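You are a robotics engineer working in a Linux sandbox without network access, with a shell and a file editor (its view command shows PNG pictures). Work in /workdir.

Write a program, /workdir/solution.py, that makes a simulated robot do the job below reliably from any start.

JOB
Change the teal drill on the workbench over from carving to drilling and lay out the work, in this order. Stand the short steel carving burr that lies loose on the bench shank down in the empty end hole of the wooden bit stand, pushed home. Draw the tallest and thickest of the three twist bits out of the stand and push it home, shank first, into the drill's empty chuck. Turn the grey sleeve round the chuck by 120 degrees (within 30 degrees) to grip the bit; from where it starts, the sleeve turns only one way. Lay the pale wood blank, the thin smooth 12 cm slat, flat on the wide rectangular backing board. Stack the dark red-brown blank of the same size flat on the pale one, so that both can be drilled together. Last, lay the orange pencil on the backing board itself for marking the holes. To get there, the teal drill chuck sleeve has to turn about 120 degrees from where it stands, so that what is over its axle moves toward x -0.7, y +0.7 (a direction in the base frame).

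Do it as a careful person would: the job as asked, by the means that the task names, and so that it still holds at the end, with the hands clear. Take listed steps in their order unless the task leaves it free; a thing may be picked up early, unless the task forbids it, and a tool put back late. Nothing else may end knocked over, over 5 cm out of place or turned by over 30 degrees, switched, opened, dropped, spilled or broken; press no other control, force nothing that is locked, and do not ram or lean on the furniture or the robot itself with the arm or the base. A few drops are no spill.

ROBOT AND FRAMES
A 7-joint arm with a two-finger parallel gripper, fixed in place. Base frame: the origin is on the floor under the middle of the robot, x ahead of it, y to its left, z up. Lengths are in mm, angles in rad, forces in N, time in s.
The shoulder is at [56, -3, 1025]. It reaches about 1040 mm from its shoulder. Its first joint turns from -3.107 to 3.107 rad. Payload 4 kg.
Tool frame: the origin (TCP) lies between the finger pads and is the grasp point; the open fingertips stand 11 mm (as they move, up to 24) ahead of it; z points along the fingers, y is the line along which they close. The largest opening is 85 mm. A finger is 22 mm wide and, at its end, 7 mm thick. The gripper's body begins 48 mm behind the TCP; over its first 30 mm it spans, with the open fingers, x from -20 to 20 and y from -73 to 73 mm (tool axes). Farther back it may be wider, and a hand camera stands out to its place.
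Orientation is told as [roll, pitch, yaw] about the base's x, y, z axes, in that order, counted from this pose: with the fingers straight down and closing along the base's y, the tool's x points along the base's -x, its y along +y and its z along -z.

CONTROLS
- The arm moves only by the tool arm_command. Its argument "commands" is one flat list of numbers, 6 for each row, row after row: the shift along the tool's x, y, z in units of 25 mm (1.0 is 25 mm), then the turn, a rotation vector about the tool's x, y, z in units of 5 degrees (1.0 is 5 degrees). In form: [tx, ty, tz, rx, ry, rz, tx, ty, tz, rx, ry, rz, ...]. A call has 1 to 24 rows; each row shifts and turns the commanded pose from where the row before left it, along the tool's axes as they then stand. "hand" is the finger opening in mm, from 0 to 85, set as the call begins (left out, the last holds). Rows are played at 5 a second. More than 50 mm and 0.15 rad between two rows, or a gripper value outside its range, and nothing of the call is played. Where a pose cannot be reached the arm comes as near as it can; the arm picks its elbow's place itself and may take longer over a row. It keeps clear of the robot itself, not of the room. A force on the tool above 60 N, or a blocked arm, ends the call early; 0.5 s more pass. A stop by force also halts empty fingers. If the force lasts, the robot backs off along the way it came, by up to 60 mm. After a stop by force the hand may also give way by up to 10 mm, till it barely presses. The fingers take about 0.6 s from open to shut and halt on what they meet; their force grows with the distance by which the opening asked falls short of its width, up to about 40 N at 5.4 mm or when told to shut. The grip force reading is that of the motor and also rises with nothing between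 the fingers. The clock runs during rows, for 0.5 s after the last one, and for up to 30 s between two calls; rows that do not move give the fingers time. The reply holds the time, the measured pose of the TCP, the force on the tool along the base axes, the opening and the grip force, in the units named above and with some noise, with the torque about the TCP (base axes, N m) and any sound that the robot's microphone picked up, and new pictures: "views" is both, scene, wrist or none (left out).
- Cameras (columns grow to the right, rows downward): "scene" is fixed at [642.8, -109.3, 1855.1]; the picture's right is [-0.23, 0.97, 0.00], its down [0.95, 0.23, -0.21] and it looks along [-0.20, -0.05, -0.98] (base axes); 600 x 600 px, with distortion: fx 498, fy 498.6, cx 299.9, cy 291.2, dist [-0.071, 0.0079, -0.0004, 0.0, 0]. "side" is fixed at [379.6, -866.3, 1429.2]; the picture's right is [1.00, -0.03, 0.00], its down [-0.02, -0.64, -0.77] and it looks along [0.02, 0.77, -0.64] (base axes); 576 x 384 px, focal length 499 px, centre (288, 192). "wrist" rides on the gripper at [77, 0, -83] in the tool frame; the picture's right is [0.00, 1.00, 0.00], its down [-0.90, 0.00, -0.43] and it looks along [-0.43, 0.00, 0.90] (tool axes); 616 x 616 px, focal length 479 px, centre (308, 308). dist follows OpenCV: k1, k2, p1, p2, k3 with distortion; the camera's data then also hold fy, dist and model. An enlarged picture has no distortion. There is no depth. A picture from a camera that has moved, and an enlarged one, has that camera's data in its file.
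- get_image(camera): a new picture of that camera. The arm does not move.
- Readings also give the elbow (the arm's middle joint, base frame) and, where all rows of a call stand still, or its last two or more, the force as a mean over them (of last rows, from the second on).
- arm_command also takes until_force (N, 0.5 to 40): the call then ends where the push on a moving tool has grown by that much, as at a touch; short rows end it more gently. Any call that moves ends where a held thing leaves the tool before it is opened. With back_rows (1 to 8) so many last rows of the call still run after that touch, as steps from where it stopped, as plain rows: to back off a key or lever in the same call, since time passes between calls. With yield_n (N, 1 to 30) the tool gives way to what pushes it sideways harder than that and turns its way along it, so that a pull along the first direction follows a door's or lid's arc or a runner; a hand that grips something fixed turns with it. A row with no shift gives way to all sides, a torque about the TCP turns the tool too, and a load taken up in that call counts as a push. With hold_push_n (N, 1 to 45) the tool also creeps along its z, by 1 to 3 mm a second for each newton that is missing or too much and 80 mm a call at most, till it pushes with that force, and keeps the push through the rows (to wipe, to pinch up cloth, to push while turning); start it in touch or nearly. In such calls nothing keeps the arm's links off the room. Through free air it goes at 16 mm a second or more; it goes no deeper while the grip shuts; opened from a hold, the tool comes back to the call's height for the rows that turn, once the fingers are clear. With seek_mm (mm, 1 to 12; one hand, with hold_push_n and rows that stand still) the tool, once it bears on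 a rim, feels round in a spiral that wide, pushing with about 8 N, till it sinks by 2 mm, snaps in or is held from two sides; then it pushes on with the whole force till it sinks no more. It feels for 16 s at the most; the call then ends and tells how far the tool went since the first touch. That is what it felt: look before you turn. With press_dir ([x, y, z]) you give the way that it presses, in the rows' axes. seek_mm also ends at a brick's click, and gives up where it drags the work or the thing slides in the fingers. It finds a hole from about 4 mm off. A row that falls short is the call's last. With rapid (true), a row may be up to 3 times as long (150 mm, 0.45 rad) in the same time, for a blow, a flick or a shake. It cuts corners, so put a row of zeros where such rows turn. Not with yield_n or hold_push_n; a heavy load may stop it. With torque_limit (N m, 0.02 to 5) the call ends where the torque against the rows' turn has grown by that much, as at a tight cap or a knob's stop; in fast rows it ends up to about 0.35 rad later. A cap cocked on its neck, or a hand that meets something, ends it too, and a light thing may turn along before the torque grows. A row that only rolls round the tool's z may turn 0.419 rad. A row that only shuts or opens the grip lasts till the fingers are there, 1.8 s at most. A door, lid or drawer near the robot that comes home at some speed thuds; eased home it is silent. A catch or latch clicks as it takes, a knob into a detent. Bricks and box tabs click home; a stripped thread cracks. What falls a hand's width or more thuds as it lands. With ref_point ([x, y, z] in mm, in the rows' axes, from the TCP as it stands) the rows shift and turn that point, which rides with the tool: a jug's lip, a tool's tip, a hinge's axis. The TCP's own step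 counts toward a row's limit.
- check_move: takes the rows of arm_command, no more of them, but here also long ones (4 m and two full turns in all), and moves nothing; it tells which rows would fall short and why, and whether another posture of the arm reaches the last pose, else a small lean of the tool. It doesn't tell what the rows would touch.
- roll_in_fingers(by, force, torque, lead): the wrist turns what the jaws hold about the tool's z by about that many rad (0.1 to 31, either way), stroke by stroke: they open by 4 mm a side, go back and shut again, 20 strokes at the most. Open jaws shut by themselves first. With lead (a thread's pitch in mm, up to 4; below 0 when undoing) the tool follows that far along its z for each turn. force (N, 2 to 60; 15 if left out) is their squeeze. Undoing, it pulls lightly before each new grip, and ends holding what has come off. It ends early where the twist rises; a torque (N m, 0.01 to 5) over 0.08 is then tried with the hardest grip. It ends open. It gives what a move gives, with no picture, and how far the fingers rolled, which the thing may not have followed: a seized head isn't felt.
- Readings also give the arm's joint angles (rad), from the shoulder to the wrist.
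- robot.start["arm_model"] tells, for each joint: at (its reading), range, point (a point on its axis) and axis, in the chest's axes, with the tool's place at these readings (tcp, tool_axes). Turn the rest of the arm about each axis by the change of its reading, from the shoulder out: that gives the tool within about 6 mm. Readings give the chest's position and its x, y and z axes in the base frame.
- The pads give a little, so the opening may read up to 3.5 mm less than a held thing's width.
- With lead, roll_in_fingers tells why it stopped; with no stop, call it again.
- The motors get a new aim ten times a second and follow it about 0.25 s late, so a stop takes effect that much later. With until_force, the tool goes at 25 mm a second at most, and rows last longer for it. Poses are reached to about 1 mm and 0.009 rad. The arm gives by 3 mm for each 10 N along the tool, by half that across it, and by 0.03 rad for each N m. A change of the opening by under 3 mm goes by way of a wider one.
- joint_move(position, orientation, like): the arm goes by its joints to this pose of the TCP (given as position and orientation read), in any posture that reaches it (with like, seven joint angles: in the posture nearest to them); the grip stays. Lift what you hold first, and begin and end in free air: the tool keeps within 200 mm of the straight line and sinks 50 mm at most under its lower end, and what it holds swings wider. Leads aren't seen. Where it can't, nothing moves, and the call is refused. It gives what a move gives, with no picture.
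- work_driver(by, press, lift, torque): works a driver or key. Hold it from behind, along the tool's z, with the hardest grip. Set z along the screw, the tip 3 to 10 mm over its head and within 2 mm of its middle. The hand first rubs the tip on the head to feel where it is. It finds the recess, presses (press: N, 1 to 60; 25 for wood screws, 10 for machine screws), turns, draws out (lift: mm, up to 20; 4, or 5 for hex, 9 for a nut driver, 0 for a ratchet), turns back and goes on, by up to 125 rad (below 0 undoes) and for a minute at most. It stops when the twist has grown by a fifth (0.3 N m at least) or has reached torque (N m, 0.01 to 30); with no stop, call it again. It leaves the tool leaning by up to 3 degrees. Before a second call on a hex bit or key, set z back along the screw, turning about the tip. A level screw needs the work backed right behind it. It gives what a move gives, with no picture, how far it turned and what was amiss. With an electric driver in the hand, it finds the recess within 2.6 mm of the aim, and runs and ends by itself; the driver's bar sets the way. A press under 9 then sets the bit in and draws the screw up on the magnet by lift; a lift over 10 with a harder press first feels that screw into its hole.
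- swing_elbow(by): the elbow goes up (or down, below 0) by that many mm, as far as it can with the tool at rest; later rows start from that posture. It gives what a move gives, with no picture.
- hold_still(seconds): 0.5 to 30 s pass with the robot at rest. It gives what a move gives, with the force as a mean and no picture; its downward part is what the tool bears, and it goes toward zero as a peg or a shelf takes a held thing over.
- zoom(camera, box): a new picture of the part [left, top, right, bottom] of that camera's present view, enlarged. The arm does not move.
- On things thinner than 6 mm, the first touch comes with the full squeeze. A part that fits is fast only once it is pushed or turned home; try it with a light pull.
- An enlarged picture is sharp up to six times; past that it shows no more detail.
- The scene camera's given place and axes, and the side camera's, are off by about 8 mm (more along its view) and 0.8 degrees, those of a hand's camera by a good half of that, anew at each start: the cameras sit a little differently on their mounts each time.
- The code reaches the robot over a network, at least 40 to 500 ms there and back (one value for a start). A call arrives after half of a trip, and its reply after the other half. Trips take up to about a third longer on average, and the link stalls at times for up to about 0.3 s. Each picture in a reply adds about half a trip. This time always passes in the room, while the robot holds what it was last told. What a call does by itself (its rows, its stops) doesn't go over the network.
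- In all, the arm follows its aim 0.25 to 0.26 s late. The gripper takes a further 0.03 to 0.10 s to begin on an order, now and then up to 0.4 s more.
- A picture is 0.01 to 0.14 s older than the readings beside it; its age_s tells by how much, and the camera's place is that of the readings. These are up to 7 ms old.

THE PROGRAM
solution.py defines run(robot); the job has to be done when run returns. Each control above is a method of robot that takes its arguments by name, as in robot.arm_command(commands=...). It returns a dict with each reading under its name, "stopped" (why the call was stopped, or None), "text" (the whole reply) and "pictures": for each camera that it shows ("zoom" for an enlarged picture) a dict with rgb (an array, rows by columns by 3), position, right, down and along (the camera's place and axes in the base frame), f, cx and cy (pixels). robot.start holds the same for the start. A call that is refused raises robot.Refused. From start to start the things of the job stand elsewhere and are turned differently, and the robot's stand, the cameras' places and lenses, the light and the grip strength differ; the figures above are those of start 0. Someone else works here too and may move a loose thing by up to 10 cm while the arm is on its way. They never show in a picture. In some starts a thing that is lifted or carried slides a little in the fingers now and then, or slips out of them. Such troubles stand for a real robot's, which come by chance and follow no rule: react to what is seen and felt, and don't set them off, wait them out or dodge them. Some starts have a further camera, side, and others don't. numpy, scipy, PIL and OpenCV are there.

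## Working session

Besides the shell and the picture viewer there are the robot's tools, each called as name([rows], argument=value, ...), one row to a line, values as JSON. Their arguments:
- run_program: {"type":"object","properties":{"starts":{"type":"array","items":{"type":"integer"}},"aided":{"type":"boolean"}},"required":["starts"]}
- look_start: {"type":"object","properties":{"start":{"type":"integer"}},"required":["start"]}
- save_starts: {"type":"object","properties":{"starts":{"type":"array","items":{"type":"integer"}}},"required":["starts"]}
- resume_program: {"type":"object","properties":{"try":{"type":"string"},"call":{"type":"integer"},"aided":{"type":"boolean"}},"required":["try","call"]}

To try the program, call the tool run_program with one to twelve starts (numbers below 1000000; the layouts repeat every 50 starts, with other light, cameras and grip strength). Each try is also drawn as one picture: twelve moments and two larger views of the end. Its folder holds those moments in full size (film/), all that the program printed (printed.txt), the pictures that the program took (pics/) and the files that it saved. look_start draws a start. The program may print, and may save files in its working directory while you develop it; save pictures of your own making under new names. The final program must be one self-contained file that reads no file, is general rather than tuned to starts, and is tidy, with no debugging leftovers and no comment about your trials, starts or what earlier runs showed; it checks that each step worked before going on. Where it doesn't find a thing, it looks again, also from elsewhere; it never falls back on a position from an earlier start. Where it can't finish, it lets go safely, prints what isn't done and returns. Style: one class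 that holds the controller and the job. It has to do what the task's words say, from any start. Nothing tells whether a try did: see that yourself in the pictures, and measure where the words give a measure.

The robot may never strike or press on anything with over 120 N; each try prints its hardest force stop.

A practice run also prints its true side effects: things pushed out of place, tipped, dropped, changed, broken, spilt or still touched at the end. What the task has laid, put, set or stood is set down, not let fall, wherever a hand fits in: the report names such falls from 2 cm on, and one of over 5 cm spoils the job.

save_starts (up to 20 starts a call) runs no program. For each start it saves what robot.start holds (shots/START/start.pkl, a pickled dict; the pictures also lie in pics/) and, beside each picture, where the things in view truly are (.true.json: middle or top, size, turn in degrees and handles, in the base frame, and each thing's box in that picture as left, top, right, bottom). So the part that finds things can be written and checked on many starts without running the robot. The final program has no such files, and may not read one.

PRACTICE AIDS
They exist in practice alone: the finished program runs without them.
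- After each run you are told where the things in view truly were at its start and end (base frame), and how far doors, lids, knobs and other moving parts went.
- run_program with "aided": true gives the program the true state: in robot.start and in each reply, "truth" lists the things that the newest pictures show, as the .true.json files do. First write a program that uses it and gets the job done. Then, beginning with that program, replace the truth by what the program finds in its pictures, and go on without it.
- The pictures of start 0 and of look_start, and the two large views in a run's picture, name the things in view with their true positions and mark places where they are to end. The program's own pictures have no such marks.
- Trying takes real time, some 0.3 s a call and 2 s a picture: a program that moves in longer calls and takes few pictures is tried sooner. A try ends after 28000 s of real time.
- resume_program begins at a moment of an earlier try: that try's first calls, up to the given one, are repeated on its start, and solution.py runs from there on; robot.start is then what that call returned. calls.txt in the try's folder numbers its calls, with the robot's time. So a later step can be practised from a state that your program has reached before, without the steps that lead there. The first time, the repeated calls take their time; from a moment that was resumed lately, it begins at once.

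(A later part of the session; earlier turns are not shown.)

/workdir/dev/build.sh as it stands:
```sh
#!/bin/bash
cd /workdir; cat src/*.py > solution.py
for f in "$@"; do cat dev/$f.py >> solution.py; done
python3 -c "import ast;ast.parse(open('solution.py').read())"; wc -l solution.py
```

```bash
cd /workdir && cat src/10_motion.py src/20_vision.py
```

```text
    # ------------------------------------------------------------------ readings

    @property
    def p(self):
        return np.array(self.now["position"], float)

    @property
    def R(self):
        return Rotation.from_euler("xyz", self.now["orientation"]).as_matrix() @ self.FINGERS_DOWN

    @property
    def hand(self):
        return self.p, self.R

    @property
    def q(self):
        return np.array(self.now["joint angles"], float)

    @property
    def force(self):
        return np.array(self.now.get("mean force", self.now["contact_force"]), float)

    def hold(self, name, seat=None):
        """Keep in mind what the fingers hold, and its pose in the tool frame."""
        self.held, self.seat, self.load_balls = name, seat, np.zeros((0, 4))
        if name:
            length, width, _ = self.SIZES[name]
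            self.load_balls = np.array([[*along(seat, x), width / 2] for x in (-length / 2, length / 2)])
            self.things.pop(name, None)

    def note(self, reply):
        """Keep a reply's readings, and notice when the held thing is gone."""
        self.now, name = reply, self.held
        if name:
            self.last_seen[name] = compose(self.hand, self.seat)[0]
            if reply["width"] < 0.55 * self.SIZES[name][1] or "held thing left" in (reply["stopped"] or ""):
                self.aim = self.hand
                self.hold(None)
                raise RuntimeError(f"the {name} slipped out of the fingers")

    # ---------------------------------------------------------------- kinematics

    def load_arm_model(self, start):
        model = start["arm_model"]
        axes, origin = np.array(start["chest axes"]).T, np.array(start["chest position"])
        self.joint_zero, self.joint_range = np.array(model["at"]), np.array(model["range"])
        self.joint_points = np.array(model["point"]) @ axes.T + origin
        self.joint_axes = unit(np.array(model["axis"]) @ axes.T)
        self.model_tool = axes @ model["tcp"] + origin, axes @ np.array(model["tool_axes"]).T
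        (tcp,), (self.upright,), (joints,) = self.forward(np.zeros((1, 7)))
        self.shoulder = np.r_[joints[0, :2], joints[1, 2]]
        self.links = np.diff([joints[1, 2], joints[3, 2], joints[5, 2], tcp[2]])

    def forward(self, qs):
        """Tool positions, tool rotations and joint places for rows of joint angles."""
        R, t, joints = np.tile(np.eye(3), (len(qs), 1, 1)), np.zeros((len(qs), 3)), []
        for point, axis, angle in zip(self.joint_points, self.joint_axes, (qs - self.joint_zero).T):
            joints.append(R @ point + t)
            R = R @ turn(np.outer(angle, axis))
            t = joints[-1] - R @ point
        return R @ self.model_tool[0] + t, R @ self.model_tool[1], np.stack(joints, 1)

    def postures(self, p, R):
        """Joint angles for each swivel of the elbow; None if out of reach."""
        upper, fore, hand = self.links
        wrist = p - R[:, 2] * hand - self.shoulder
        span, way = np.linalg.norm(wrist), unit(wrist)
        bend = (span ** 2 - upper ** 2 - fore ** 2) / (2 * upper * fore)
        if abs(bend) > 0.97:
            return None
        along = (upper + fore * bend) * upper / span
        up = unit(Z - way * way[2])
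        side = np.outer(np.cos(self.SWIVELS), up) + np.outer(np.sin(self.SWIVELS), np.cross(way, up))
        z = (along * way + np.sqrt(upper ** 2 - along ** 2) * side) / upper
        x = unit((wrist - z * upper) / fore - z * bend)
        arm = np.stack([x, np.cross(z, x), z], -1)
        elbow = np.arccos(bend)
        rest = (arm @ turn(Y * elbow)).transpose(0, 2, 1) @ R @ self.upright.T

        def zyz(m):
            return np.stack([np.arctan2(m[:, 1, 2], m[:, 0, 2]), np.arccos(np.clip(m[:, 2, 2], -1, 1)),
                             np.arctan2(m[:, 2, 1], -m[:, 2, 0])], -1)

        return np.c_[zyz(arm) * [1, 1, -1], np.full(len(z), elbow), zyz(rest) * [-1, 1, -1]]

    def tip(self, opening):
        """How far the fingertips stand ahead of the TCP."""
        return np.interp(opening, [25, 55, 70, 85], [24, 20.2, 16.5, 11])

    def lowest(self, p, R):
        """Height of the lowest point of the hand and of what it carries."""
        balls = np.vstack([self.HAND_BALLS, self.load_balls])
        return p[..., 2] + (R[..., 2, :] @ balls[:, :3].T - balls[:, 3]).min(-1)

    def aloft(self, p, R):
        """The pose over this one in which the hand clears all that is on the bench."""
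        p = p + Z * max(0.0, self.bench + self.HEADROOM - self.lowest(p, R))
        upper, fore, hand = self.links
        wrist = p - R[:, 2] * hand - self.shoulder
        flat = np.hypot(*wrist[:2])
        near, far = (np.sqrt(max((share * (upper + fore)) ** 2 - wrist[2] ** 2, 0)) for share in (0.48, 0.97))
        return p + level(wrist) * (np.clip(flat, near, far) - flat), R

    def clash(self, p, R, opening):
        """A penalty for how near the hand comes to the bench and the known things on it."""
        fingers = [[x, side * (opening / 2 + y), self.tip(opening) - z, radius] for side in (1, -1)
                   for x, y, z, radius in ((7, 4, 5, 4), (-7, 4, 5, 4), (0, 12, 32, 12))]
        balls = np.vstack([fingers, self.HAND_BALLS[2:]])
        middles = p + balls[:, :3] @ R.T
        gaps = [(middles[:, 2] - self.bench - balls[:, 3])[len(fingers):].min()]
        for name, (place, axes) in self.things.items():
            body = -Z * self.SIZES[name][2] / 2 * (name in self.SLABS), self.SIZES[name]
            for middle, size in [body, *self.bulk.get(name, [])]:
                if place[2] + middle[2] + size[2] / 2 > middles[:, 2].min() - 4:
                    outside = np.abs((middles - place) @ axes - middle) - np.divide(size, 2)
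                    gaps.append((np.linalg.norm(np.maximum(outside, 0), axis=1) - balls[:, 3]).min())
        return np.interp(gaps, [-20, 0, 3, 12], [60, 12, 2, 0]).sum()

    def rank(self, poses):
        """(cost, posture aloft) for ways to work through these poses, the easiest first."""
        options = []
        for pose in [*poses[::-1], self.aloft(*poses[0])]:
            options.insert(0, self.postures(*pose))
            if options[0] is None:
                return []
        qs = np.array(options)
        margin = np.minimum(qs - self.joint_range[:, 0], self.joint_range[:, 1] - qs).min((0, 2))
        leap = np.abs(np.diff(qs, axis=0)).max((0, 2))
        p, R = poses[-1]
        near, far = (np.hypot(*(place - self.shoulder)[:2]) for place in (p, p - R[:, 2] * self.links[2]))
        balked = sum(np.linalg.norm(p - other[0]) < 60 and between(R, other[1]) < 0.3 for other in self.balked)
        cost = (20 * np.maximum(0, 0.35 - margin) + self.SWIVELS ** 2 + 6 * max(0, 0.65 - qs[..., 3].min())
                + 4 * np.maximum(0, 0.5 - np.abs(qs[..., 5]).min(0)) + 3 * np.maximum(0, leap - 1)
                + 0.25 * np.abs(qs[0] - self.q).max(1) + max(0, far - max(near + 60, 500)) / 40 + 4 * balked)
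        return [(cost[i], qs[0, i]) for i in np.argsort(cost) if margin[i] > 0.06 and leap[i] < 2.5]

    def cheapest(self, plans):
        """Of (penalty, poses, ...) plans the one that suits the arm best, and its cost."""
        best, least = None, np.inf
        for plan in sorted(plans, key=lambda plan: plan[0]):
            if plan[0] >= least:
                break
            for cost, _ in self.rank(plan[1])[:1]:
                if plan[0] + cost < least:
                    best, least = plan, plan[0] + cost
        return best, least

    def easiest(self, plans):
        plan, _ = self.cheapest(plans)
        if plan is None:
            raise RuntimeError("the arm cannot reach it")
        return plan[1:]

    # -------------------------------------------------------------------- motion

    def command(self, rows, **options):
        for first in range(0, len(rows), 24):
            chunk = np.ravel(rows[first:first + 24]).tolist()
            self.note(self.robot.arm_command(commands=chunk, **options))
            if self.now["stopped"]:
                break

    def move(self, p, R=None, step=35.0, rest=0, **options):
        """A straight move of the commanded pose. Tells whether it ran to its end."""
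        p0, R0 = self.aim
        R = R0 if R is None else R
        shift, spin = p - p0, rotvec(R0.T @ R)
        count = max(1, int(np.ceil(max(np.linalg.norm(shift) / step, np.linalg.norm(spin) / 0.12))))
        rows = [np.r_[shift @ R0 @ turn(spin * i / count) / 25, spin / (5 * DEG)] / count for i in range(count)]
        self.command(rows + [np.zeros(6)] * rest, **options)
        if not self.now["stopped"]:
            self.aim = p, R
        elif "until_force" in options and np.linalg.norm(shift) > 0:
            self.aim = p0 + unit(shift) * ((self.p - p0) @ unit(shift)), R
        else:
            self.aim = self.hand
        return not self.now["stopped"]

    def shift(self, by, **options):
        return self.move(self.aim[0] + by, **options)

    def settle(self, p, R=None, within=0.6):
        """Go to a pose and trim the command till the measured pose is there."""
        R = self.aim[1] if R is None else R
        self.move(p, R, step=20, rest=1)
        for _ in range(5):
            miss = p - self.p
            if np.linalg.norm(miss) < within or np.linalg.norm(self.aim[0] - p) > 5:
                break
            self.move(self.aim[0] + 0.7 * miss, turn(0.5 * rotvec(R @ self.R.T)) @ self.aim[1], rest=1)

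    def feel(self, by, force, step=0.8):
        """Creep on till something is touched. Tells whether it was."""
        return not self.shift(by, step=step, until_force=force)

    def grip(self, opening):
        """Set the fingers' opening and return the width that they reach."""
        self.shift(np.zeros(3), rest=3, hand=float(opening))
        return self.now["width"]

    def rise(self):
        p, R = self.aloft(*self.aim)
        if np.linalg.norm(p - self.aim[0]) > 5:
            self.move(p, R)

    def joint_path(self, goal):
        """Postures that lead to the goal with the hand high, or None."""
        start = self.q
        for lift in (0.0, 0.2, 0.4, 0.6, 0.8):
            share = np.linspace(0, 1, 41)[:, None]
            path = start + share * (goal - start)
            arch = lift * np.sin(np.pi * share[:, 0]) ** 0.7
            path[:, 1] -= arch * 0.6
            path[:, 3] = np.maximum(path[:, 3] - arch * 0.4, 0.2)
            p, R, _ = self.forward(path)
            low = self.lowest(p, R)
            if low.min() > min(self.bench + self.HEADROOM, low[0], low[-1]) - 25:
                return path
        return None

    def follow(self, path, p, R):
        """Go along a joint path to the pose at its end, in legs that are nearly straight."""
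        places, turns, _ = self.forward(path)
        first, last = 0, len(path) - 1
        farthest = last
        while first < last:
            for end in range(farthest, first, -1):
                share = np.linspace(0, 1, end - first + 1)[:, None]
                direct = self.forward(path[first] + share * (path[end] - path[first]))[0]
                chord = places[first] + share * (places[end] - places[first])
                if (np.abs(direct - places[first:end + 1]).max() < 20
                        and np.linalg.norm(direct - chord, axis=1).max() < 130
                        and direct[:, 2].min() > chord[:, 2].min() - 25):
                    break
            pose = (p, R) if end == last else (places[end], turns[end])
            angles = Rotation.from_matrix(pose[1] @ self.FINGERS_DOWN).as_euler("xyz")
            try:
                self.note(self.robot.joint_move(position=pose[0].tolist(), orientation=angles.tolist(),
                                                like=path[end].tolist()))
            except self.robot.Refused:
                if end - first < 3:
                    return False
                farthest = (first + end) // 2
                continue
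            if self.now["stopped"]:
                self.aim = self.hand
                return False
            self.aim, first, farthest = pose, end, last
        return True

    def travel(self, poses):
        """Cross the bench aloft to over the first pose, in a posture that suits them all."""
        self.rise()
        for _, goal in self.rank(poses)[:8]:
            path = self.joint_path(goal)
            if path is not None and self.follow(path, *self.aloft(*poses[0])):
                return
        self.balked.append(poses[-1])
        raise RuntimeError("the arm finds no way there")

    def approach(self, poses):
        """Go to the first of these poses, the last of the way ready to stop at a touch."""
        p, R = poses[0]
        if np.linalg.norm(p - self.aim[0]) > 50 or between(R, self.aim[1]) > 0.4:
            self.travel(poses)
        if not self.move(p, R, step=10, until_force=7.0):
            self.balked.append(poses[-1])
            raise RuntimeError("something is in the hand's way")

    # ------------------------------------------------------------------ pictures

    def taken(self, reply, camera):
        """A picture, with its colours as logarithms and the part that no finger hides."""
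        picture = dict(reply["pictures"][camera], hand=None if camera == "scene" else self.R)
        picture["tone"] = np.log(picture["rgb"].astype(np.float32) + 8) @ self.OPPONENTS
        picture["clear"] = np.ones(picture["rgb"].shape[:2], np.float32)
        if camera != "scene":
            half, tip = self.now["width"] / 2, self.tip(self.now["width"]) + 1
            for side in (1, -1):
                finger = np.array([[x, side * (half + y), z] for x in (-12, 12)
                                   for y, z in ((0.5, tip), (9, tip), (25, 10), (25, -45), (0.5, -45))])
                corners = self.project(picture, self.p + finger @ self.R.T)
                cv2.fillConvexPoly(picture["clear"], cv2.convexHull(corners.astype(np.int32)), 0)
        return picture

    def snap(self, camera="wrist"):
        return self.taken(self.robot.get_image(camera=camera), camera)

    def enlarge(self, picture, place, size):
        """A new, enlarged wrist picture of so many mm round a place in this one."""
        side = picture["rgb"].shape[0]
        half = np.clip(picture["f"] * size / 2 / np.linalg.norm(place - self.eye(picture)[0]), 52, side / 2)
        x, y = np.clip(self.project(picture, place), half, side - half)
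        box = [int(edge) for edge in (x - half, y - half, x + half, y + half)]
        return self.taken(self.robot.zoom(camera="wrist", box=box), "zoom")

    def eye(self, picture):
        """The camera's pose, corrected for how the hand camera sits on its mount."""
        axes = np.column_stack([picture["right"], picture["down"], picture["along"]])
        if picture["hand"] is None:
            return picture["position"], axes
        shift, spin = self.mount.reshape(2, 3) @ picture["hand"].T
        return picture["position"] + shift, turn(spin / 300) @ axes

    def project(self, picture, points):
        position, axes = self.eye(picture)
        local = (points - position) @ axes
        xy = local[..., :2] / np.maximum(local[..., 2:], 1)
        if "dist" in picture:
            r2 = np.minimum((xy ** 2).sum(-1, keepdims=True), 2)
            xy = xy * (1 + picture["dist"][0] * r2 + picture["dist"][1] * r2 ** 2)
        return xy * picture["f"] + [picture["cx"] - 0.5, picture["cy"] - 0.5]

    def on_bench(self, picture, pixels):
        position, axes = self.eye(picture)
        xy = (pixels - [picture["cx"] - 0.5, picture["cy"] - 0.5]) / picture["f"]
        rays = np.c_[xy, np.ones(len(xy))] @ axes.T
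        return position + rays * (self.bench - position[2]) / rays[:, 2:]

    def sample(self, picture, layer, points):
        """The values of a layer of the picture at a 2D array of places."""
        return cv2.remap(layer, self.project(picture, points).astype(np.float32), None, cv2.INTER_LINEAR)

    def grid(self, middle, reach, pitch, height=0.0):
        x, y = np.meshgrid(*[np.arange(-reach, reach + pitch / 2, pitch)] * 2)
        return np.dstack([x + middle[0], y + middle[1], np.full(x.shape, self.bench + height)])

    def calibrate(self, pictures, middle):
        """Find the camera's seat and the bench's height that make the wood grain agree between views."""
        for pitch, levels in ((1.5, 2), (0.7, 1), (0.7, 0)):
            grid = self.grid(middle, 260, pitch)
            plans, masks, pairs = [], [], []
            for picture in pictures:
                grey = self.sample(picture, picture["tone"], grid)[..., 0]
                grain = blur(grey, 1.2) - blur(grey, 5)
                plans.append(np.uint8(np.clip(128 + 50 * grain / np.sqrt(blur(grain ** 2, 10) + 1e-5), 0, 255)))
                masks.append(ndimage.minimum_filter(self.sample(picture, picture["clear"], grid) > 0.9, 31))
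            for a, b in zip(*np.triu_indices(len(pictures), 1)):
                spots = cv2.goodFeaturesToTrack(plans[a], 120, 0.05, 12, mask=np.uint8(masks[a] & masks[b]),
                                                blockSize=15)
                if spots is None:
                    continue
                moved, found, error = cv2.calcOpticalFlowPyrLK(plans[a], plans[b], spots, None,
                                                               winSize=(27, 27), maxLevel=levels)
                good = (found[:, 0] > 0) & (error[:, 0] < 24)
                pairs.append([(pictures[i], self.project(pictures[i], grid[0, 0] + pitch * xy[good, 0] @ [X, Y]))
                              for i, xy in ((a, spots), (b, moved))])

            def misses(values):
                self.mount, self.bench = values[:6], values[6]
                pixels = np.concatenate([(self.project(b[0], self.on_bench(*a)) - b[1]).ravel() for a, b in pairs])
                return np.r_[pixels / (1 + (pixels / pitch * 1.5) ** 2) ** 0.35, self.mount / 3]

            misses(least_squares(misses, np.r_[self.mount, self.bench]).x)

    # ------------------------------------------------------------ finding things

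    def edges(self, tone, faint):
        """Edge strength (0 to 1) times the cosine and sine of twice the edge's normal, and the gradient."""
        gx, gy = (cv2.Sobel(tone * np.float32([1, 2, 2]), -1, *order) / 8 for order in ((1, 0), (0, 1)))
        xx, yy, xy = (gx * gx).sum(-1), (gy * gy).sum(-1), (gx * gy).sum(-1)
        return np.dstack([xx - yy, 2 * xy]) / (xx + yy + faint ** 2)[..., None], np.sqrt(xx + yy)

    def against_bench(self, picture, grid, window):
        """Colours on a grid as shares of the bench's colour round there."""
        middle = len(grid) // 2
        coarser = np.linalg.norm(np.diff(self.project(picture, grid[middle, middle:middle + 2]), axis=0))
        rgb = blur(picture["rgb"].astype(np.float32) + 8, 0.3 * coarser)
        bench = np.median(rgb[::8, ::8][picture["clear"][::8, ::8] > 0], axis=0)
        clear = self.sample(picture, picture["clear"], grid)[..., None] > 0.99
        plan = np.where(clear, self.sample(picture, rgb, grid), bench) / bench
        for bright in (1, 0):       # a channel that is burnt out follows the next one
            burnt = plan[..., bright] * bench[bright] > 245
            plan[burnt, bright] = plan[burnt, bright:bright + 2].max(-1)
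        step = max(1, int(window / 9))
        around = ndimage.median_filter(plan[step // 2::step, step // 2::step], (9, 9, 1))
        around = cv2.resize(around, plan.shape[:2])
        light = around.mean(-1, keepdims=True)
        shares = plan / np.clip(light, 0.55, 1.6) / np.clip(around / light, 0.97, 1.03)
        return (shares - 1) @ self.OPPONENTS, clear

    def height(self, name):
        """How high a thing's pose is over what it rests on."""
        return self.SIZES[name][2] / (1 if name in self.SLABS else 2)

    def search(self, picture, name, middle, reach):
        """(score, pose) of the places in a picture that look most like a thing, the best first."""
        good, parts = self.LOOKS[name]
        length, width = sum(part[0] for part in parts), parts[-1][1]
        pitch = np.clip(np.mean([part[1] for part in parts]) / 15, 2, 4)
        grid = self.grid(middle, reach, pitch, self.height(name))
        tone, clear = self.against_bench(picture, grid, (3 * width + 40) / pitch)
        edges, rough = self.edges(tone, 0.025)
        look, edges, size = np.dstack([tone, rough]) * clear, edges * clear, len(grid)
        finds = []
        for angle in np.arange(0, np.pi * (1 if parts[0] == parts[-1] else 2), 3 * pitch / min(length, 18 * width)):
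            warp = cv2.getRotationMatrix2D(((size - 1) / 2,) * 2, angle / DEG, 1)
            colours = cv2.warpAffine(look, warp, (size, size))
            across = cv2.warpAffine(edges @ np.float32([np.cos(2 * angle), np.sin(2 * angle)]), warp, (size, size))
            boxes = {}

            def box(colour, long, wide, x, y):
                key = colour, int(long / pitch) | 1, int(wide / pitch) | 1
                if key not in boxes and colour:
                    usual, spread = np.float32(self.COLOURS[colour])
                    off = (cv2.blur(colours, key[1:]) - usual) / spread
                    boxes[key] = 1 / (1 + off ** 2 @ np.full(4, 0.25, np.float32))
                elif key not in boxes:
                    boxes[key] = cv2.blur(across, key[1:])
                return np.roll(boxes[key], (-round(y / pitch), -round(x / pitch)), (0, 1))

            inside, outside, rim, x = [], [], [], -length / 2
            for long, wide, colour in parts:
                inside.append(box(colour, 0.8 * long, 0.7 * wide, x + long / 2, 0))
                for side in (1, -1):
                    outside.append(box("bench", long, 10, x + long / 2, side * (wide / 2 + 12)))
                    rim.append(-box(None, long, 0, x + long / 2, side * wide / 2))
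                x += long
            for side in (1, -1) if parts[0] == parts[-1] else (1,):
                outside.append(box("bench", 16, 0.7 * width, side * (length / 2 + 18), 0))
                if width > 40:
                    rim.append(box(None, 0, 0.8 * width, side * length / 2, 0))
            score = (np.min(inside, 0) + np.mean(inside, 0)) / 2 * np.mean(outside, 0) * np.mean(rim, 0) / good
            for row, column in np.argwhere((score == cv2.dilate(score, np.ones((15, 15)))) & (score > 0.15)):
                place = grid[0, 0] + pitch * (cv2.invertAffineTransform(warp) @ [column, row, 1]) @ [X, Y]
                finds.append((score[row, column], (place, turn(Z * angle))))
        best = []
        for score, pose in sorted(finds, key=lambda find: -find[0]):
            if len(best) < 4 and all(np.linalg.norm(pose[0] - other[0]) > 50 for _, other in best):
                best.append((score, pose))
        return best

    def outline(self, name, eye):
        """The lines that a thing shows to an eye, all in the thing's frame (x along it)."""
        arc = np.linspace(-1, 1, 13)[:, None]
        if name in self.SLABS:
            corners = self.SIZES[name] * np.array([[1, 1, 0], [-1, 1, 0], [-1, -1, 0], [1, -1, 0]]) / 2
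            lines = [np.linspace(corners[i - 1], corners[i], 17) for i in range(4)]
            ring = self.HOLE_RADIUS * (np.cos(np.pi * arc) * X + np.sin(np.pi * arc) * Y)
            return lines + [ring + X * x for x in self.HOLES if name == "stand"]
        profile, rings = self.ROUNDS[name]
        near = unit(eye * [0, 1, 1])
        side = np.cross(X, near)
        x = np.linspace(profile[0][0], profile[-1][0], 41)[:, None]
        r = np.interp(x, *np.transpose(profile))
        cos = np.clip((r + np.gradient(r, x[:, 0], axis=0) * (eye[0] - x)) / (eye @ near), -1, 1)
        lines = [x * X + r * (cos * near + sign * np.sqrt(1 - cos ** 2) * side) for sign in (1, -1)]
        return lines + [x * X + r * (np.cos(1.2 * arc) * near + np.sin(1.2 * arc) * side) for x, r in rings]

    def fit(self, pictures, name, pose, spread):
        """Shift and turn a thing till its outline lies on the pictures' edges. Returns (score, pose).

        The spread tells how unsure the pose is: mm along, then degrees about, the thing's axes.
        """
        spread = np.array(spread) * [1, 1, 1, DEG, DEG, DEG]
        sharp = [np.dstack([self.edges(blur(picture["tone"], 0.8), 0.03)[0], np.ones_like(picture["clear"])])
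                 * cv2.erode(picture["clear"], np.ones((5, 5)))[..., None] for picture in pictures]
        draws, mean, scatter = np.random.default_rng(0), np.zeros(6), np.eye(6)
        best = pose
        for softness in (4, 2, 1):
            layers = [blur(layer, softness) for layer in sharp]
            outlines = [self.outline(name, (self.eye(picture)[0] - best[0]) @ best[1]) for picture in pictures]
            for _ in range(5):
                values = mean + draws.standard_normal((700, 6)) @ np.linalg.cholesky(scatter).T
                places = pose[0] + (values * spread)[:, :3] @ pose[1].T
                turns = pose[1] @ turn((values * spread)[:, 3:])
                agree, seen = 0, 0
                for picture, layer, lines in zip(pictures, layers, outlines):
                    ends = np.concatenate([np.stack([line[:-1], line[1:]]) for line in lines], 1)
                    weights = np.concatenate([np.full(len(line) - 1, 1 / (len(line) - 1)) for line in lines])
                    a, b = (self.project(picture, places[:, None] + end @ turns.transpose(0, 2, 1)) for end in ends)
                    normal = 2 * np.arctan2(*(b - a).transpose(2, 0, 1)[::-1])
                    found = cv2.remap(layer, np.float32(a + b) / 2, None, cv2.INTER_LINEAR)
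                    agree -= (found[..., 0] * np.cos(normal) + found[..., 1] * np.sin(normal)) @ weights / len(lines)
                    seen += found[..., 2] @ weights / len(lines)
                scores = agree / np.maximum(seen, 0.4 * len(pictures))
                elite = np.argsort(0.004 * (values ** 2).sum(1) - scores)[:50]
                mean, scatter = values[elite].mean(0), 1.5 * np.cov(values[elite].T) + 1e-4 * np.eye(6)
                best = pose[0] + pose[1] @ (mean * spread)[:3], pose[1] @ turn((mean * spread)[3:])
        return scores[elite].mean(), best

    def stub(self, picture, foot, way):
        """How far a thin rod is seen to stand out from a place, about along a direction."""
        lengths = np.arange(0, 90, 0.5)
        side = unit(np.cross(way, foot - self.eye(picture)[0]))
        lines = foot + lengths[:, None] * (way + np.arange(-8, 9)[:, None, None] * DEG * side)
        left, middle, right = (self.sample(picture, blur(picture["tone"], 1.5), lines + side * y) for y in (-5.5, 0, 5.5))
        contrast = ((middle - left) * (middle - right)) @ [1, 4, 4]
        gain = np.cumsum(np.clip(contrast / 0.2 ** 2, 0, 1) - 0.6, axis=1)
        return lengths[gain.max(0).argmax()]
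```

```bash
cd /workdir && cat src/25_looking.py src/30_handling.py
```

```text
    # ------------------------------------------------------------------- looking

    def viewpoint(self, place, distance, azimuth, lean):
        """The hand's pose for a look at a place, the line of sight leaning so much from the vertical."""
        side, tilt = heading(azimuth), np.arcsin(-self.sight[0]) - lean
        R = frame(side * np.sin(tilt) - Z * np.cos(tilt), side)
        p, ray = place - R @ (self.lens + self.sight * distance), R @ self.sight
        return p + ray / ray[2] * max(0.0, self.bench + 130 - self.lowest(p, R)), R

    def look(self, place, distance, unlike=(), azimuths=range(0, 360, 20), leans=(0, 12, -12, 25, -25, -38)):
        """A wrist picture of a place, from where it is easy and unlike these other pictures."""
        plans = []
        for azimuth, lean in product(azimuths, leans):
            p, R = self.viewpoint(place, distance, azimuth * DEG, lean * DEG)
            alike = sum(4 * max(0, 1 - between(R, other["hand"]) / 1.3)
                        + 3 * max(0, 1 - np.linalg.norm(R @ self.sight - other["along"]) / 0.45) for other in unlike)
            plans.append((alike + (0 if unlike else abs(lean) / 8), [(p, R)]))
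        self.approach(*self.easiest(plans))
        self.grip(85)
        self.album.append(self.snap())
        return self.album[-1]

    def guesses(self, name):
        """Places at which to look for a thing, the likeliest first."""
        if name in self.last_seen:
            yield self.last_seen[name]
        scene = self.taken(self.robot.start, "scene")
        middle = scene["position"] + scene["along"] * (self.bench - scene["position"][2]) / scene["along"][2]
        work = [place for place, _ in self.things.values()]
        ahead, doubtful = bearing(np.mean(work or [middle], 0) - self.shoulder), []
        for aside in (60, -60) if name in self.last_seen else (0, 60, -60):
            if aside:
                place = self.shoulder * [1, 1, 0] + heading(ahead + aside * DEG) * 400 + Z * (self.bench + 330)
                self.approach(*self.easiest([(0, [(place, frame(-Z, heading(a * DEG)))]) for a in range(0, 360, 30)]))
                scene = self.snap("scene")
            for score, (place, _) in self.search(scene, name, middle, 660):
                score /= 1 + (min([np.linalg.norm(place - other) for other in work], default=0) / 480) ** 6
                if score > 0.62:
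                    yield place
                else:
                    doubtful.append((score, place))
        yield from (place for _, place in sorted(doubtful, key=lambda guess: -guess[0])[:6])
        for angle, reach in product((0, 30, -30, 60, -60), (600, 380)):
            yield self.shoulder * [1, 1, 0] + heading(ahead + angle * DEG) * reach + Z * self.bench

    def on_slab(self, name, place, margin=0.0):
        """Whether a place is over a slab, and so far from its edges."""
        local = (place - self.things[name][0]) @ self.things[name][1]
        return all(np.abs(local[:2]) < np.divide(self.SIZES[name][:2], 2) - margin)

    def support(self, name, place):
        """The height of what a thing at this place rests on."""
        under = self.SLABS[:self.SLABS.index(name)] if name in self.SLABS else self.SLABS
        return max([self.things[other][0][2] for other in under
                    if other in self.things and self.on_slab(other, place)], default=self.bench)

    def recognise(self, picture, name, place):
        """A thing's pose if this picture shows it near a place, else None."""
        poses = [self.things[name]] if name in self.things else []
        for likeness, (found, axes) in self.search(picture, name, place, 130 + self.SIZES[name][0] * 0.6)[:2]:
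            eye, top = self.eye(picture)[0], self.support(name, found) + self.height(name)
            if likeness > 0.3:
                poses.append((eye + (found - eye) * (top - eye[2]) / (found[2] - eye[2]), axes))
        for place, axes in poses:
            if self.SIZES[name][1] > 20:
                fits = [self.fit([picture], name, (place, axes), (5, 4, 0, 0, 0, 3))]
            else:
                close = self.enlarge(picture, place, self.SIZES[name][0] + 30)
                fits = [self.fit([close], name, (place, axes @ turn(Z * flip)), (5, 2, 0, 0, 0, 4))
                        for flip in (0, np.pi)]
            self.clarity, pose = max(fits, key=lambda fit: fit[0])
            if self.clarity > self.SURE:
                return pose
        return None

    def find(self, name):
        """Look for a thing till the wrist camera shows it, and return its pose."""
        tried = []
        for place in self.guesses(name):
            place = place * [1, 1, 0] + Z * self.bench
            if sum(np.linalg.norm(place - other) < 40 for other in tried) > 1:
                continue
            try:
                picture = self.look(place, 270 + self.SIZES[name][0] * 0.4,
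                                    unlike=[self.album[-1]] if tried else ())
            except RuntimeError:
                continue
            tried.append(place)
            pose = self.recognise(picture, name, place)
            if pose:
                self.things[name], self.last_seen[name] = pose, pose[0]
                return pose
        self.things.pop(name, None)
        raise RuntimeError(f"the {name} is nowhere to be seen")

    def measure(self, name, x):
        """Take a thing's pose closely, round the point x along it, from several sides. Returns the pictures."""
        pose = self.find(name)
        place, pictures, close = along(pose, x), [self.album[-1]], []
        for distance, aside in ((250, 0), (330, 50), (250, 0), (290, -50)):
            pictures.append(self.look(place + pose[1][:, 1] * aside, distance, unlike=pictures))
            close.append(self.enlarge(pictures[-1], place, 150))
        self.calibrate(self.album[-8:], place)
        _, pose = self.fit(pictures, name, pose, (4, 4, 2, 0, 0, 2))
        score, pose = self.fit(close, name, pose, (1, 1, 1, 0, 0, 1))
        if score < self.SURE:
            raise RuntimeError(f"the pictures of the {name} disagree")
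        self.things[name] = pose
        return pictures

    def watch(self, name):
        """Check from close by that a thing still lies where it was, and return its pose."""
        picture = self.snap()
        if name == "burr":
            picture = self.enlarge(picture, self.things[name][0], 70)
        score, pose = self.fit([picture], name, self.things[name], (0.5, 1.5, 0, 0, 0, 1.5))
        if score < self.clarity * 0.7 * 0.9 ** self.setbacks:
            raise RuntimeError(f"the {name} is no longer where it was")
        self.things[name] = pose
        return pose

    def watch_load(self):
        """See whether the held thing has slid in the fingers, and keep how it sits now."""
        name, pose = self.held, compose(self.hand, self.seat)
        picture = self.snap()
        if name in ("burr", "bit"):
            picture = self.enlarge(picture, pose[0] if name == "burr" else along(pose, -28), 90)
        shape = "shank" if name == "bit" else name
        same, _ = self.fit([picture], shape, pose, (0.7, 0.5, 0.7, 0, 0.7, 0.5))
        score, slid = self.fit([picture], shape, pose, (5, 0.5, 5, 0, 7, 0.5 if name in ("burr", "bit") else 6))
        if score > max(same + 0.1, self.SURE):
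            self.hold(name, compose(inverse(self.hand), slid))

    # ------------------------------------------------------------------ handling

    def grasp(self, name, side, pitch, x, skew=0):
        """The hand's pose in a lying thing's frame, with the fingertips down at its underside."""
        pitch = pitch * DEG
        R = turn(Z * skew * DEG) @ frame(side * X * np.sin(pitch) - Z * np.cos(pitch), side * X)
        low = -self.height(name) + self.PAD * abs(np.sin(pitch)) + 1.5 * (name in self.SLABS)
        return X * x + Z * low - R[:, 2] * self.tip(self.SIZES[name][1]), R

    def take(self, name, uses):
        """Pick a lying thing up so that it can be used; uses(seat) gives the plans for that."""
        pose, width = self.find(name), self.SIZES[name][1]
        del self.things[name]
        sides, pitches, places, skews = self.GRIPS[name]
        plans = []
        for side, pitch, x in product(sides, pitches, places):
            seat = inverse(self.grasp(name, side, pitch, x))
            penalty = pitches.index(pitch) + abs(x - places[0]) / 15 + self.cheapest(uses(seat))[1]
            for skew in skews:
                opening = (width + 2 * self.PAD * abs(np.sin(skew * DEG))) / np.cos(skew * DEG) + 14
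                grasp = self.grasp(name, side, pitch, x, skew)
                p, R = compose(pose, grasp)
                plans.append((penalty + abs(skew) / 3 + self.clash(p, R, opening), [(p + Z * 45, R), (p, R)],
                              grasp, seat, opening))
        self.things[name] = pose
        poses, grasp, seat, opening = self.easiest(plans)
        self.approach(poses)
        self.grip(opening)
        p, R = compose(self.watch(name), grasp)
        if not self.move(p + Z * 4, R, step=5, until_force=4.0):
            self.balked.append((p, R))
            raise RuntimeError(f"the fingers met something beside the {name}")
        p, R = compose(self.watch(name), grasp)
        self.settle(p + Z * 4, R, within=1.0)
        if name in self.SLABS:
            self.move(p, until_force=3.0)
        else:
            self.feel(-Z * 8, 2.5)
        self.haven = self.aim
        self.close_on(name, seat, opening)
        self.shift(Z * 50, step=12)

    def close_on(self, name, seat, opening):
        width = self.SIZES[name][1]
        if not 0.7 * width < self.grip(0) < max(1.15 * width + 1, opening - 12):
            self.grip(opening)
            raise RuntimeError(f"the fingers missed the {name}")
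        self.hold(name, seat)

    def release(self):
        """Open the fingers a little, and return the thing's pose."""
        name, pose = self.held, compose(self.hand, self.seat)
        self.hold(None)
        self.grip(min(85, self.now["width"] + 12))
        return pose

    def set_down(self, p, R):
        """Lower what is held to this pose of the hand till it rests. Tells whether it does."""
        return not self.move(p + Z * 4, R, step=5, until_force=3.0) or self.feel(-Z * 12, 3.0)

    def let_go(self):
        """Put down what is held, if anything, and take the hand up clear of the work."""
        if self.held:
            p, R = self.haven
            self.approach([(p + Z * 40, R), (p, R)])
            self.set_down(p, R)
            self.release()
        elif self.now["gripper_force"] > 5:
            self.grip(min(85, self.now["width"] + 12))
        self.rise()

    def alignments(self, name, seat, mouth, way, depths):
        """Plans for the hand with a rod's shank end at these depths in a hole, for each roll of the rod."""
        plans = []
        for roll in range(0, 360, 10):
            axes = turn(way * roll * DEG) @ frame(-way, X + Y + Z)[:, [2, 0, 1]]
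            p, R = compose((mouth - way * self.SIZES[name][0] / 2, axes), inverse(seat))
            poses = [(p + way * depth, R) for depth in depths]
            plans.append((self.clash(*poses[-1], 20) + 3 * abs(R[2, 1]), poses))
        return plans

    def insert(self, mouth, way, depth, enough):
        """Bring the held rod's shank into a hole, feeling round for it. Returns whether it touched the floor."""
        depths = (-22, 0, depth)
        self.approach(*self.easiest(self.alignments(self.held, self.seat, mouth, way, depths)))
        self.watch_load()
        poses, = self.easiest(self.alignments(self.held, self.seat, mouth, way, depths))
        self.approach(poses)
        p, R = poses[1]
        side = R[:, 1]
        back = 10.0
        for a, b in self.POKES:
            start = p + np.cross(way, side) * a + side * b
            self.settle(start - way * back, R)
            touched = self.feel(way * (back + depth), 2.5, step=1.0)
            sunk = (self.p - p) @ way
            for _ in range(6):
                if not touched or sunk < 7:
                    break
                self.shift(way * 0.5, rest=3)
                self.shift(np.clip(0.4 * (self.force - way * (self.force @ way)), -1, 1) - way * 1.5)
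                touched = self.feel(way * (depth - sunk + 1), 5.0, step=0.5)
                before, sunk = sunk, (self.p - p) @ way
                if sunk >= enough and sunk < before + 1.5:
                    break
            if sunk >= enough:
                return touched
            back = max(4.0 - sunk, 3.0)
            self.shift(-way * (sunk + back), step=5)
        raise RuntimeError(f"the {self.held} does not go into its hole")

    def layings(self, name, seat, spots):
        """Plans for the hand to lay a thing at one of these (penalty, pose) spots."""
        plans = []
        for penalty, spot in spots:
            for flip in (0, np.pi):
                p, R = compose((spot[0], spot[1] @ turn(Z * flip)), inverse(seat))
                plans.append((penalty + self.clash(p, R, self.SIZES[name][1] + 12), [(p + Z * 30, R), (p, R)]))
        return plans

    def lay(self, name, spots):
        """Lay a thing at one of these (penalty, pose) spots, and return where it is then seen."""
        self.take(name, lambda seat: self.layings(name, seat, spots))
        self.approach(*self.easiest(self.layings(name, self.seat, spots)))
        self.watch_load()
        poses, = self.easiest(self.layings(name, self.seat, spots))
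        self.approach(poses)
        if not self.set_down(*poses[1]):
            raise RuntimeError(f"there is nothing under the {name} to lay it on")
        place, axes = self.release()
        self.rise()
        place[2] = self.support(name, place) + self.height(name)
        self.things[name] = place, frame(Z, axes[:, 0])
        return self.find(name)
```

```bash
cd /workdir && cat src/40_job.py dev/diag.py dev/sub.py
```

```text
    # ------------------------------------------------------------------- the job

    def read_stand(self):
        """Look across the stand: the mouths of its holes, and how far something stands out of each."""
        pose = self.things["stand"]
        across = bearing(pose[1][:, 1]) / DEG + np.array([0, 12, -12, 180, 192, 168])
        picture = self.look(pose[0] + Z * 20, 260, azimuths=across, leans=(25, -25))
        score, pose = self.fit([picture], "stand", pose, (1, 1, 0, 0, 0, 0.5))
        if score < self.SURE:
            raise RuntimeError("the stand is no longer where it was")
        stubs = [self.stub(picture, along(pose, x), Z) for x in self.HOLES]
        self.bulk["stand"] = [((x, 0, stub / 2), (6, 6, stub)) for x, stub in zip(self.HOLES, stubs) if stub > 40]
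        return [along(self.things["stand"], x) for x in self.HOLES], stubs

    def press_burr(self):
        """Grip the burr where it stands in its hole and push it home. Tells whether it was there."""
        (p, R), self.at_hole = self.at_hole, None
        home = False
        for _ in range(3):
            self.grip(18)
            self.approach([(p + Z * 6 + level(R[:, 2]) * 7, R)])
            if self.grip(0) < 4:
                break
            home = self.feel(-Z * 6, 6.0)
            if home:
                break
        self.grip(18)
        self.shift(Z * 10 - level(R[:, 2]) * 25, step=10)
        return home

    def stand_burr(self):
        if self.at_hole and self.press_burr():
            return
        for name in ("stand", "drill", "burr"):
            if name not in self.last_seen:
                self.find(name)
        self.measure("stand", 0)
        mouths, stubs = self.read_stand()
        mouth = mouths[0] if stubs[0] < stubs[-1] else mouths[-1]
        if not min(stubs[0], stubs[-1]) < 40 < sorted(stubs)[1]:
            raise RuntimeError("it is not clear which end hole is empty")
        self.take("burr", lambda seat: self.alignments("burr", seat, mouth, -Z, (-22, 11)))
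        self.at_hole = self.easiest(self.alignments("burr", self.seat, mouth, -Z, (-22, 11)))[0][-1]
        self.insert(mouth, -Z, 11, 9)
        self.at_hole = self.aim
        self.release()
        if not self.press_burr():
            raise RuntimeError("the burr is not standing in its hole")

    def out_of_chuck(self):
        """Measure the drill, and see how far a bit stands out of its chuck."""
        pictures = self.measure("drill", self.SLEEVE)
        drill = self.things["drill"]
        return np.median([self.stub(picture, along(drill, self.CHUCK_MOUTH), drill[1][:, 0]) for picture in pictures])

    def draw_bit(self, mouth, way, out):
        """Grip the bit that stands so far out of a hole near its tip, and draw it out."""
        depth, tilt = self.SIZES["bit"][0] - out, turn(Y * 130 * DEG)
        seat = Z * 12 - tilt[:, 0] * 35, tilt
        poses, = self.easiest(self.alignments("bit", seat, mouth, way, (-20, depth)))
        p, R = poses[-1]
        self.approach([(p + Z * 40, R), (p, R), poses[0]])
        self.grip(24)
        self.approach([(p + Z * 2, R)])
        self.settle(p, within=1.0)
        self.close_on("bit", seat, 24)
        self.move(*poses[0], step=6)

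    def chuck_bit(self):
        home = self.SIZES["bit"][0] - self.CHUCK_DEPTH
        out = self.out_of_chuck()
        if home - 15 < out < home + 2:
            return
        drill = self.things["drill"]
        mouth, way = along(drill, self.CHUCK_MOUTH), -drill[1][:, 0]
        if out > home:
            self.draw_bit(mouth, way, out)
        else:
            if self.setbacks:
                self.measure("stand", 0)
            mouths, stubs = self.read_stand()
            if max(stubs) > self.SIZES["bit"][0] - self.HOLE_DEPTH - 4:
                self.draw_bit(mouths[np.argmax(stubs)], -Z, self.SIZES["bit"][0] - self.HOLE_DEPTH)
            else:
                self.take("bit", lambda seat: self.alignments("bit", seat, mouth, way, (-22, self.CHUCK_DEPTH)))
        floor = (mouth - way * 30) * [1, 1, 0] + Z * (self.bench + 17)
        self.haven = self.easiest(self.alignments("bit", self.seat, floor, way, (0,)))[0][0]
        if not self.insert(mouth, way, self.CHUCK_DEPTH + 9, self.CHUCK_DEPTH - 5):
            self.shift(-way * (self.CHUCK_DEPTH + 25), step=8)
            raise RuntimeError("the bit missed the chuck")
        self.release()
        self.shift(-self.R[:, 2] * 30, step=10)
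        if not home - 15 < self.out_of_chuck() < home + 2:
            raise RuntimeError("the bit is not home in the chuck")

    def turn_sleeve(self):
        if self.setbacks:
            self.measure("drill", self.SLEEVE)
        drill, stroke = self.things["drill"], self.SLEEVE_TURN / 4
        middle, axis = along(drill, self.SLEEVE), -drill[1][:, 0]

        def hand(pitch, roll):
            R = turn(axis * roll) @ frame(axis * np.sin(pitch) - Z * np.cos(pitch), axis)
            return middle - R[:, 2] * 12, R

        plans = []
        for pitch, roll in product(np.array([30, 45, 55]) * DEG, (0, -stroke / 2)):
            p, R = hand(pitch, roll)
            plans.append((2 * pitch + abs(roll), [(p + Z * 50, R), (p, R), hand(pitch, roll + stroke)], pitch, roll))
        poses, pitch, roll = self.easiest(plans)
        self.approach(poses)
        self.grip(56)
        self.approach([(poses[1][0] + Z * 2, poses[1][1])])
        while self.turned < self.SLEEVE_TURN - 8 * DEG:
            self.settle(*poses[1], within=1.0)
            if abs(self.grip(0) - self.SIZES["drill"][1]) > 4:
                raise RuntimeError("the fingers missed the sleeve")
            before = self.R
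            free = self.move(*hand(pitch, roll + min(stroke, self.SLEEVE_TURN - self.turned)),
                             step=1.0, rest=1, torque_limit=0.8)
            self.turned += rotvec(self.R @ before.T) @ axis
            self.grip(54)
            if not free:
                raise RuntimeError("the sleeve does not turn")
        self.move(*poses[1], step=2)

    def well_on_board(self, name, pose, margin):
        """Whether a thing in this pose is so far inside the board's edges, and clear of the blanks."""
        rim = [pose[0] + pose[1] @ (self.SIZES[name] * np.array([x, y, 0]))
               for x in np.linspace(-0.5, 0.5, 7) for y in (-0.5, 0.5)]
        others = [other for other in ("pale blank", "dark blank") if other != name and other in self.things]
        return all(self.on_slab("board", point, margin)
                   and not any(self.on_slab(other, point, -margin) for other in others) for point in rim)

    def board_spots(self, name, yaws):
        """(penalty, pose) for the ways in which a thing may be laid on the board."""
        spots = []
        for x, y, yaw in product(range(-100, 101, 20), (0, 20, -20), yaws):
            pose = compose(self.things["board"], (np.array([x, y, self.height(name)]), turn(Z * yaw * DEG)))
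            if self.well_on_board(name, pose, 15):
                spots.append((np.linalg.norm(pose[0] - self.shoulder) / 50 + abs(y) / 20 + abs(yaw) / 30, pose))
        return spots

    def lay_pale(self):
        self.find("board")
        for name in ("pencil", "dark blank"):
            if name not in self.last_seen:
                self.find(name)
        pose = self.lay("pale blank", self.board_spots("pale blank", (0,)))
        if not self.well_on_board("pale blank", pose, 3):
            raise RuntimeError("the pale blank is not flat on the board")

    def stack_dark(self):
        if self.setbacks and not self.on_slab("pale blank", self.find("dark blank")[0], -25):
            self.find("pale blank")
        spot = compose(self.things["pale blank"], (Z * self.height("dark blank"), np.eye(3)))
        pose = self.lay("dark blank", [(0, spot)])
        if np.linalg.norm(pose[0] - spot[0]) > 6 or abs(pose[1][:, 0] @ spot[1][:, 1]) > 5 * DEG:
            raise RuntimeError("the dark blank is not square on the pale one")

    def lay_pencil(self):
        pose = self.lay("pencil", self.board_spots("pencil", (0, 20, -20, 40, -40)))
        if not self.well_on_board("pencil", pose, 3):
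            raise RuntimeError("the pencil is not on the board")

    def attempt(self, step):
        """Do a step, beginning it afresh after a setback. Tells whether it is done."""
        for self.setbacks in range(self.TRIES):
            try:
                self.let_go()
                step()
                return True
            except Exception as setback:
                print(f"{step.__name__}: {setback}")
        return False

    def run(self):
        steps = [(self.stand_burr, "stand the burr in the bit stand"),
                 (self.chuck_bit, "push the thick bit into the chuck"),
                 (self.turn_sleeve, "turn the sleeve"),
                 (self.lay_pale, "lay the pale blank on the board"),
                 (self.stack_dark, "stack the dark blank on the pale one"),
                 (self.lay_pencil, "lay the pencil on the board")]
        while steps and self.attempt(steps[0][0]):
            steps.pop(0)
        self.attempt(self.rise)
        print("Not done: " + "; ".join(words for _, words in steps) if steps else "The job is done.")


def run(robot):
    DrillChangeover(robot).run()

import pickle,time,traceback
np.set_printoptions(precision=1,suppress=True,linewidth=200)
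OUT=open('diag.txt','w')
def say(*a): print(*a,file=OUT,flush=True)
class Spy:
    def __init__(s,robot): s.robot=robot; s.start=robot.start; s.Refused=robot.Refused; s.log=[('start',{},robot.start)]; s.T={}; s.upd(robot.start)
    def upd(s,r):
        for t in r.get('truth',[]): s.T[t['name']]=dict(t,i=len(s.log)-1)
    def __getattr__(s,name):
        def f(**k):
            try: r=getattr(s.robot,name)(**k)
            except s.Refused as e:
                say('REFUSED',name,e); raise
            s.log.append((name,k,r)); s.upd(r)
            if 'position' in r:
                o={a:b for a,b in k.items() if a not in('commands','position','orientation','like')}
                snd=[l for l in r['text'].split('\n') if 'sound' in l.lower() or 'heard' in l.lower()]
                say(f"   #{len(s.log)-1} {r['time_s']} {name[:5]} {o or ''} {r['position']} F{r.get('mean force',r['contact_force'])} T{r['wrist_torque']} w{r['width']}/{r['gripper_force']}", (r['stopped'] or '')[:60], snd or '')
            else: say(f"   #{len(s.log)-1} {name} {k}")
            return r
        return f
    def save(s):
        out=[]
        for n,k,r in s.log:
            r=dict(r); r['pictures']={c:{a:b for a,b in p.items() if a!='rgb'} for c,p in r.get('pictures',{}).items()}
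            out.append((n,k,r))
        pickle.dump(out,open('log.pkl','wb'))
TN={'burr':'carving burr','bit':'thick drill bit','pale blank':'pale wood blank','dark blank':'dark wood blank','pencil':'orange pencil','board':'backing board','drill':'teal drill chuck sleeve','stand':'fourth stand hole'}
class Dev(DrillChangeover):
    notes=[]
    def miss(s,name,pose):
        t=s.robot.T.get(TN[name])
        if t is None: return 'no truth'
        c=np.array(t.get('centre',t.get('top')),float); p=pose[0]
        if name=='drill': p=along(pose,43)
        if name=='stand': p=min((along(pose,x)-Z*26 for x in (-42,42)),key=lambda q:np.linalg.norm(q-c))
        if 'blank' in name: p=p-pose[1][:,2]*9
        d=''
        if 'yaw' in t and name not in('burr','bit','stand'): d=' yaw %.1f tilt %s'%((bearing(pose[1][:,0])/DEG-t['yaw']+45)%90-45,t.get('tilt'))
        return '%s%s (#%d)'%((p-c)@pose[1],d,t['i'])
    def fit(s,pics,name,pose,spread):
        sc,q=super().fit(pics,name,pose,spread); say('  fit',name,len(pics),spread,'%.2f'%sc,'moved',(q[0]-pose[0])@pose[1],rotvec(pose[1].T@q[1])/DEG)
        s.notes.append(('fit',len(s.robot.log)-1,name,pose,spread,sc,q,s.mount.copy(),s.bench)); return sc,q
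    def search(s,pic,name,*a):
        t=time.process_time(); r=super().search(pic,name,*a); say('  search',name,'scene' if pic['hand'] is None else 'wrist',[(round(float(x),2),np.round(p[0][:2]).tolist()) for x,p in r],'%.0fs'%(time.process_time()-t)); return r
    def calibrate(s,*a):
        super().calibrate(*a); say('CAL',s.mount,'%.1f'%s.bench)
    def find(s,name):
        say('find',name); p=super().find(name); say('FOUND',name,p[0],s.miss(name,p)); return p
    def measure(s,name,x):
        r=super().measure(name,x); say('MEASURED',name,s.miss(name,s.things[name])); return r
    def watch(s,name):
        p=super().watch(name); say('WATCH',name,s.miss(name,p)); return p
    def watch_load(s):
        old=s.seat; super().watch_load(); say('LOAD',s.held,'was',s.miss(s.held,compose(s.hand,old)),'' if old is s.seat else 'NOW '+s.miss(s.held,compose(s.hand,s.seat)))
    def stub(s,*a):
        r=super().stub(*a); say('  stub',r); return r
    def insert(s,*a):
        n=len(s.robot.log); r=super().insert(*a); say('INSERTED',r,'calls',len(s.robot.log)-n,'sunk %.1f'%((compose(s.hand,s.seat)[0]+a[1]*s.SIZES[s.held][0]/2-a[0])@a[1])); return r
    def attempt(s,step):
        def wrapped():
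            say('STEP',step.__name__,s.setbacks)
            try: step()
            except Exception as e:
                say('SETBACK',step.__name__,e)
                if not isinstance(e,RuntimeError): say(traceback.format_exc())
                raise
        wrapped.__name__=step.__name__
        return super().attempt(wrapped)
def run(robot):
    spy=Spy(robot); me=Dev(spy)
    try: me.run()
    finally: spy.save(); pickle.dump(me.notes,open('notes.pkl','wb')); print('calls',len(spy.log),'cpu %.0f'%time.process_time())
def sub(f,a,b,n=1):
    s=open(f).read(); assert a in s,(f,a); open(f,'w').write(s.replace(a,b) if n==0 else s.replace(a,b,n))
H,T,M,V,L,D,J=['/workdir/src/'+x+'.py' for x in ('00_head','05_things','10_motion','20_vision','25_looking','30_handling','40_job')]
```

```bash
cd /workdir && dev/build.sh diag && ls runs/011_start4 runs/012_start4 && cat runs/012_start4/printed.txt | tail -20; tail -5 runs/012_start4/diag.txt
```

```text
1190 solution.py
runs/011_start4:
calls.txt
film
film.png
printed.txt
solution.py

runs/012_start4:
calls.txt
film
film.png
printed.txt
solution.py
1 refused [544.54 605.7  985.96] it found no way there; nothing moved
0.9 refused [543.11 597.26 994.76] it found no way there; nothing moved
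0.75 ok [ 1.2   0.92  0.1   0.84  0.75  1.14 -0.52] [ 541.   582.5 1007.4]
rest ok [ 1.2   1.03  0.04  0.72  0.85  1.21 -1.38] [544.1 605.5 986.2]
back refused [ 525.6   479.73 1056.76] it found no way there; nothing moved
half back ok [1.18 0.81 0.11 0.98 0.71 1.09 0.3 ] [ 536.9  552.3 1027.3]
back ok [1.15 0.59 0.18 1.24 0.55 0.95 1.97] [ 526.   480.1 1056.7]
0.5 ok [1.19 0.81 0.13 0.98 0.69 1.08 0.31] [ 536.9  552.7 1026.1]
rest ok [ 1.2   1.03  0.02  0.73  0.88  1.21 -1.39] [544.6 605.6 985.9]
back refused [ 525.6   479.73 1056.76] it found no way there; nothing moved
half back ok [1.18 0.81 0.11 0.98 0.7  1.08 0.31] [ 537.   552.4 1026.2]
back ok [1.16 0.58 0.21 1.25 0.53 0.94 1.98] [ 525.5  480.  1056.1]tail: cannot open 'runs/012_start4/diag.txt' for reading: No such file or directory
```

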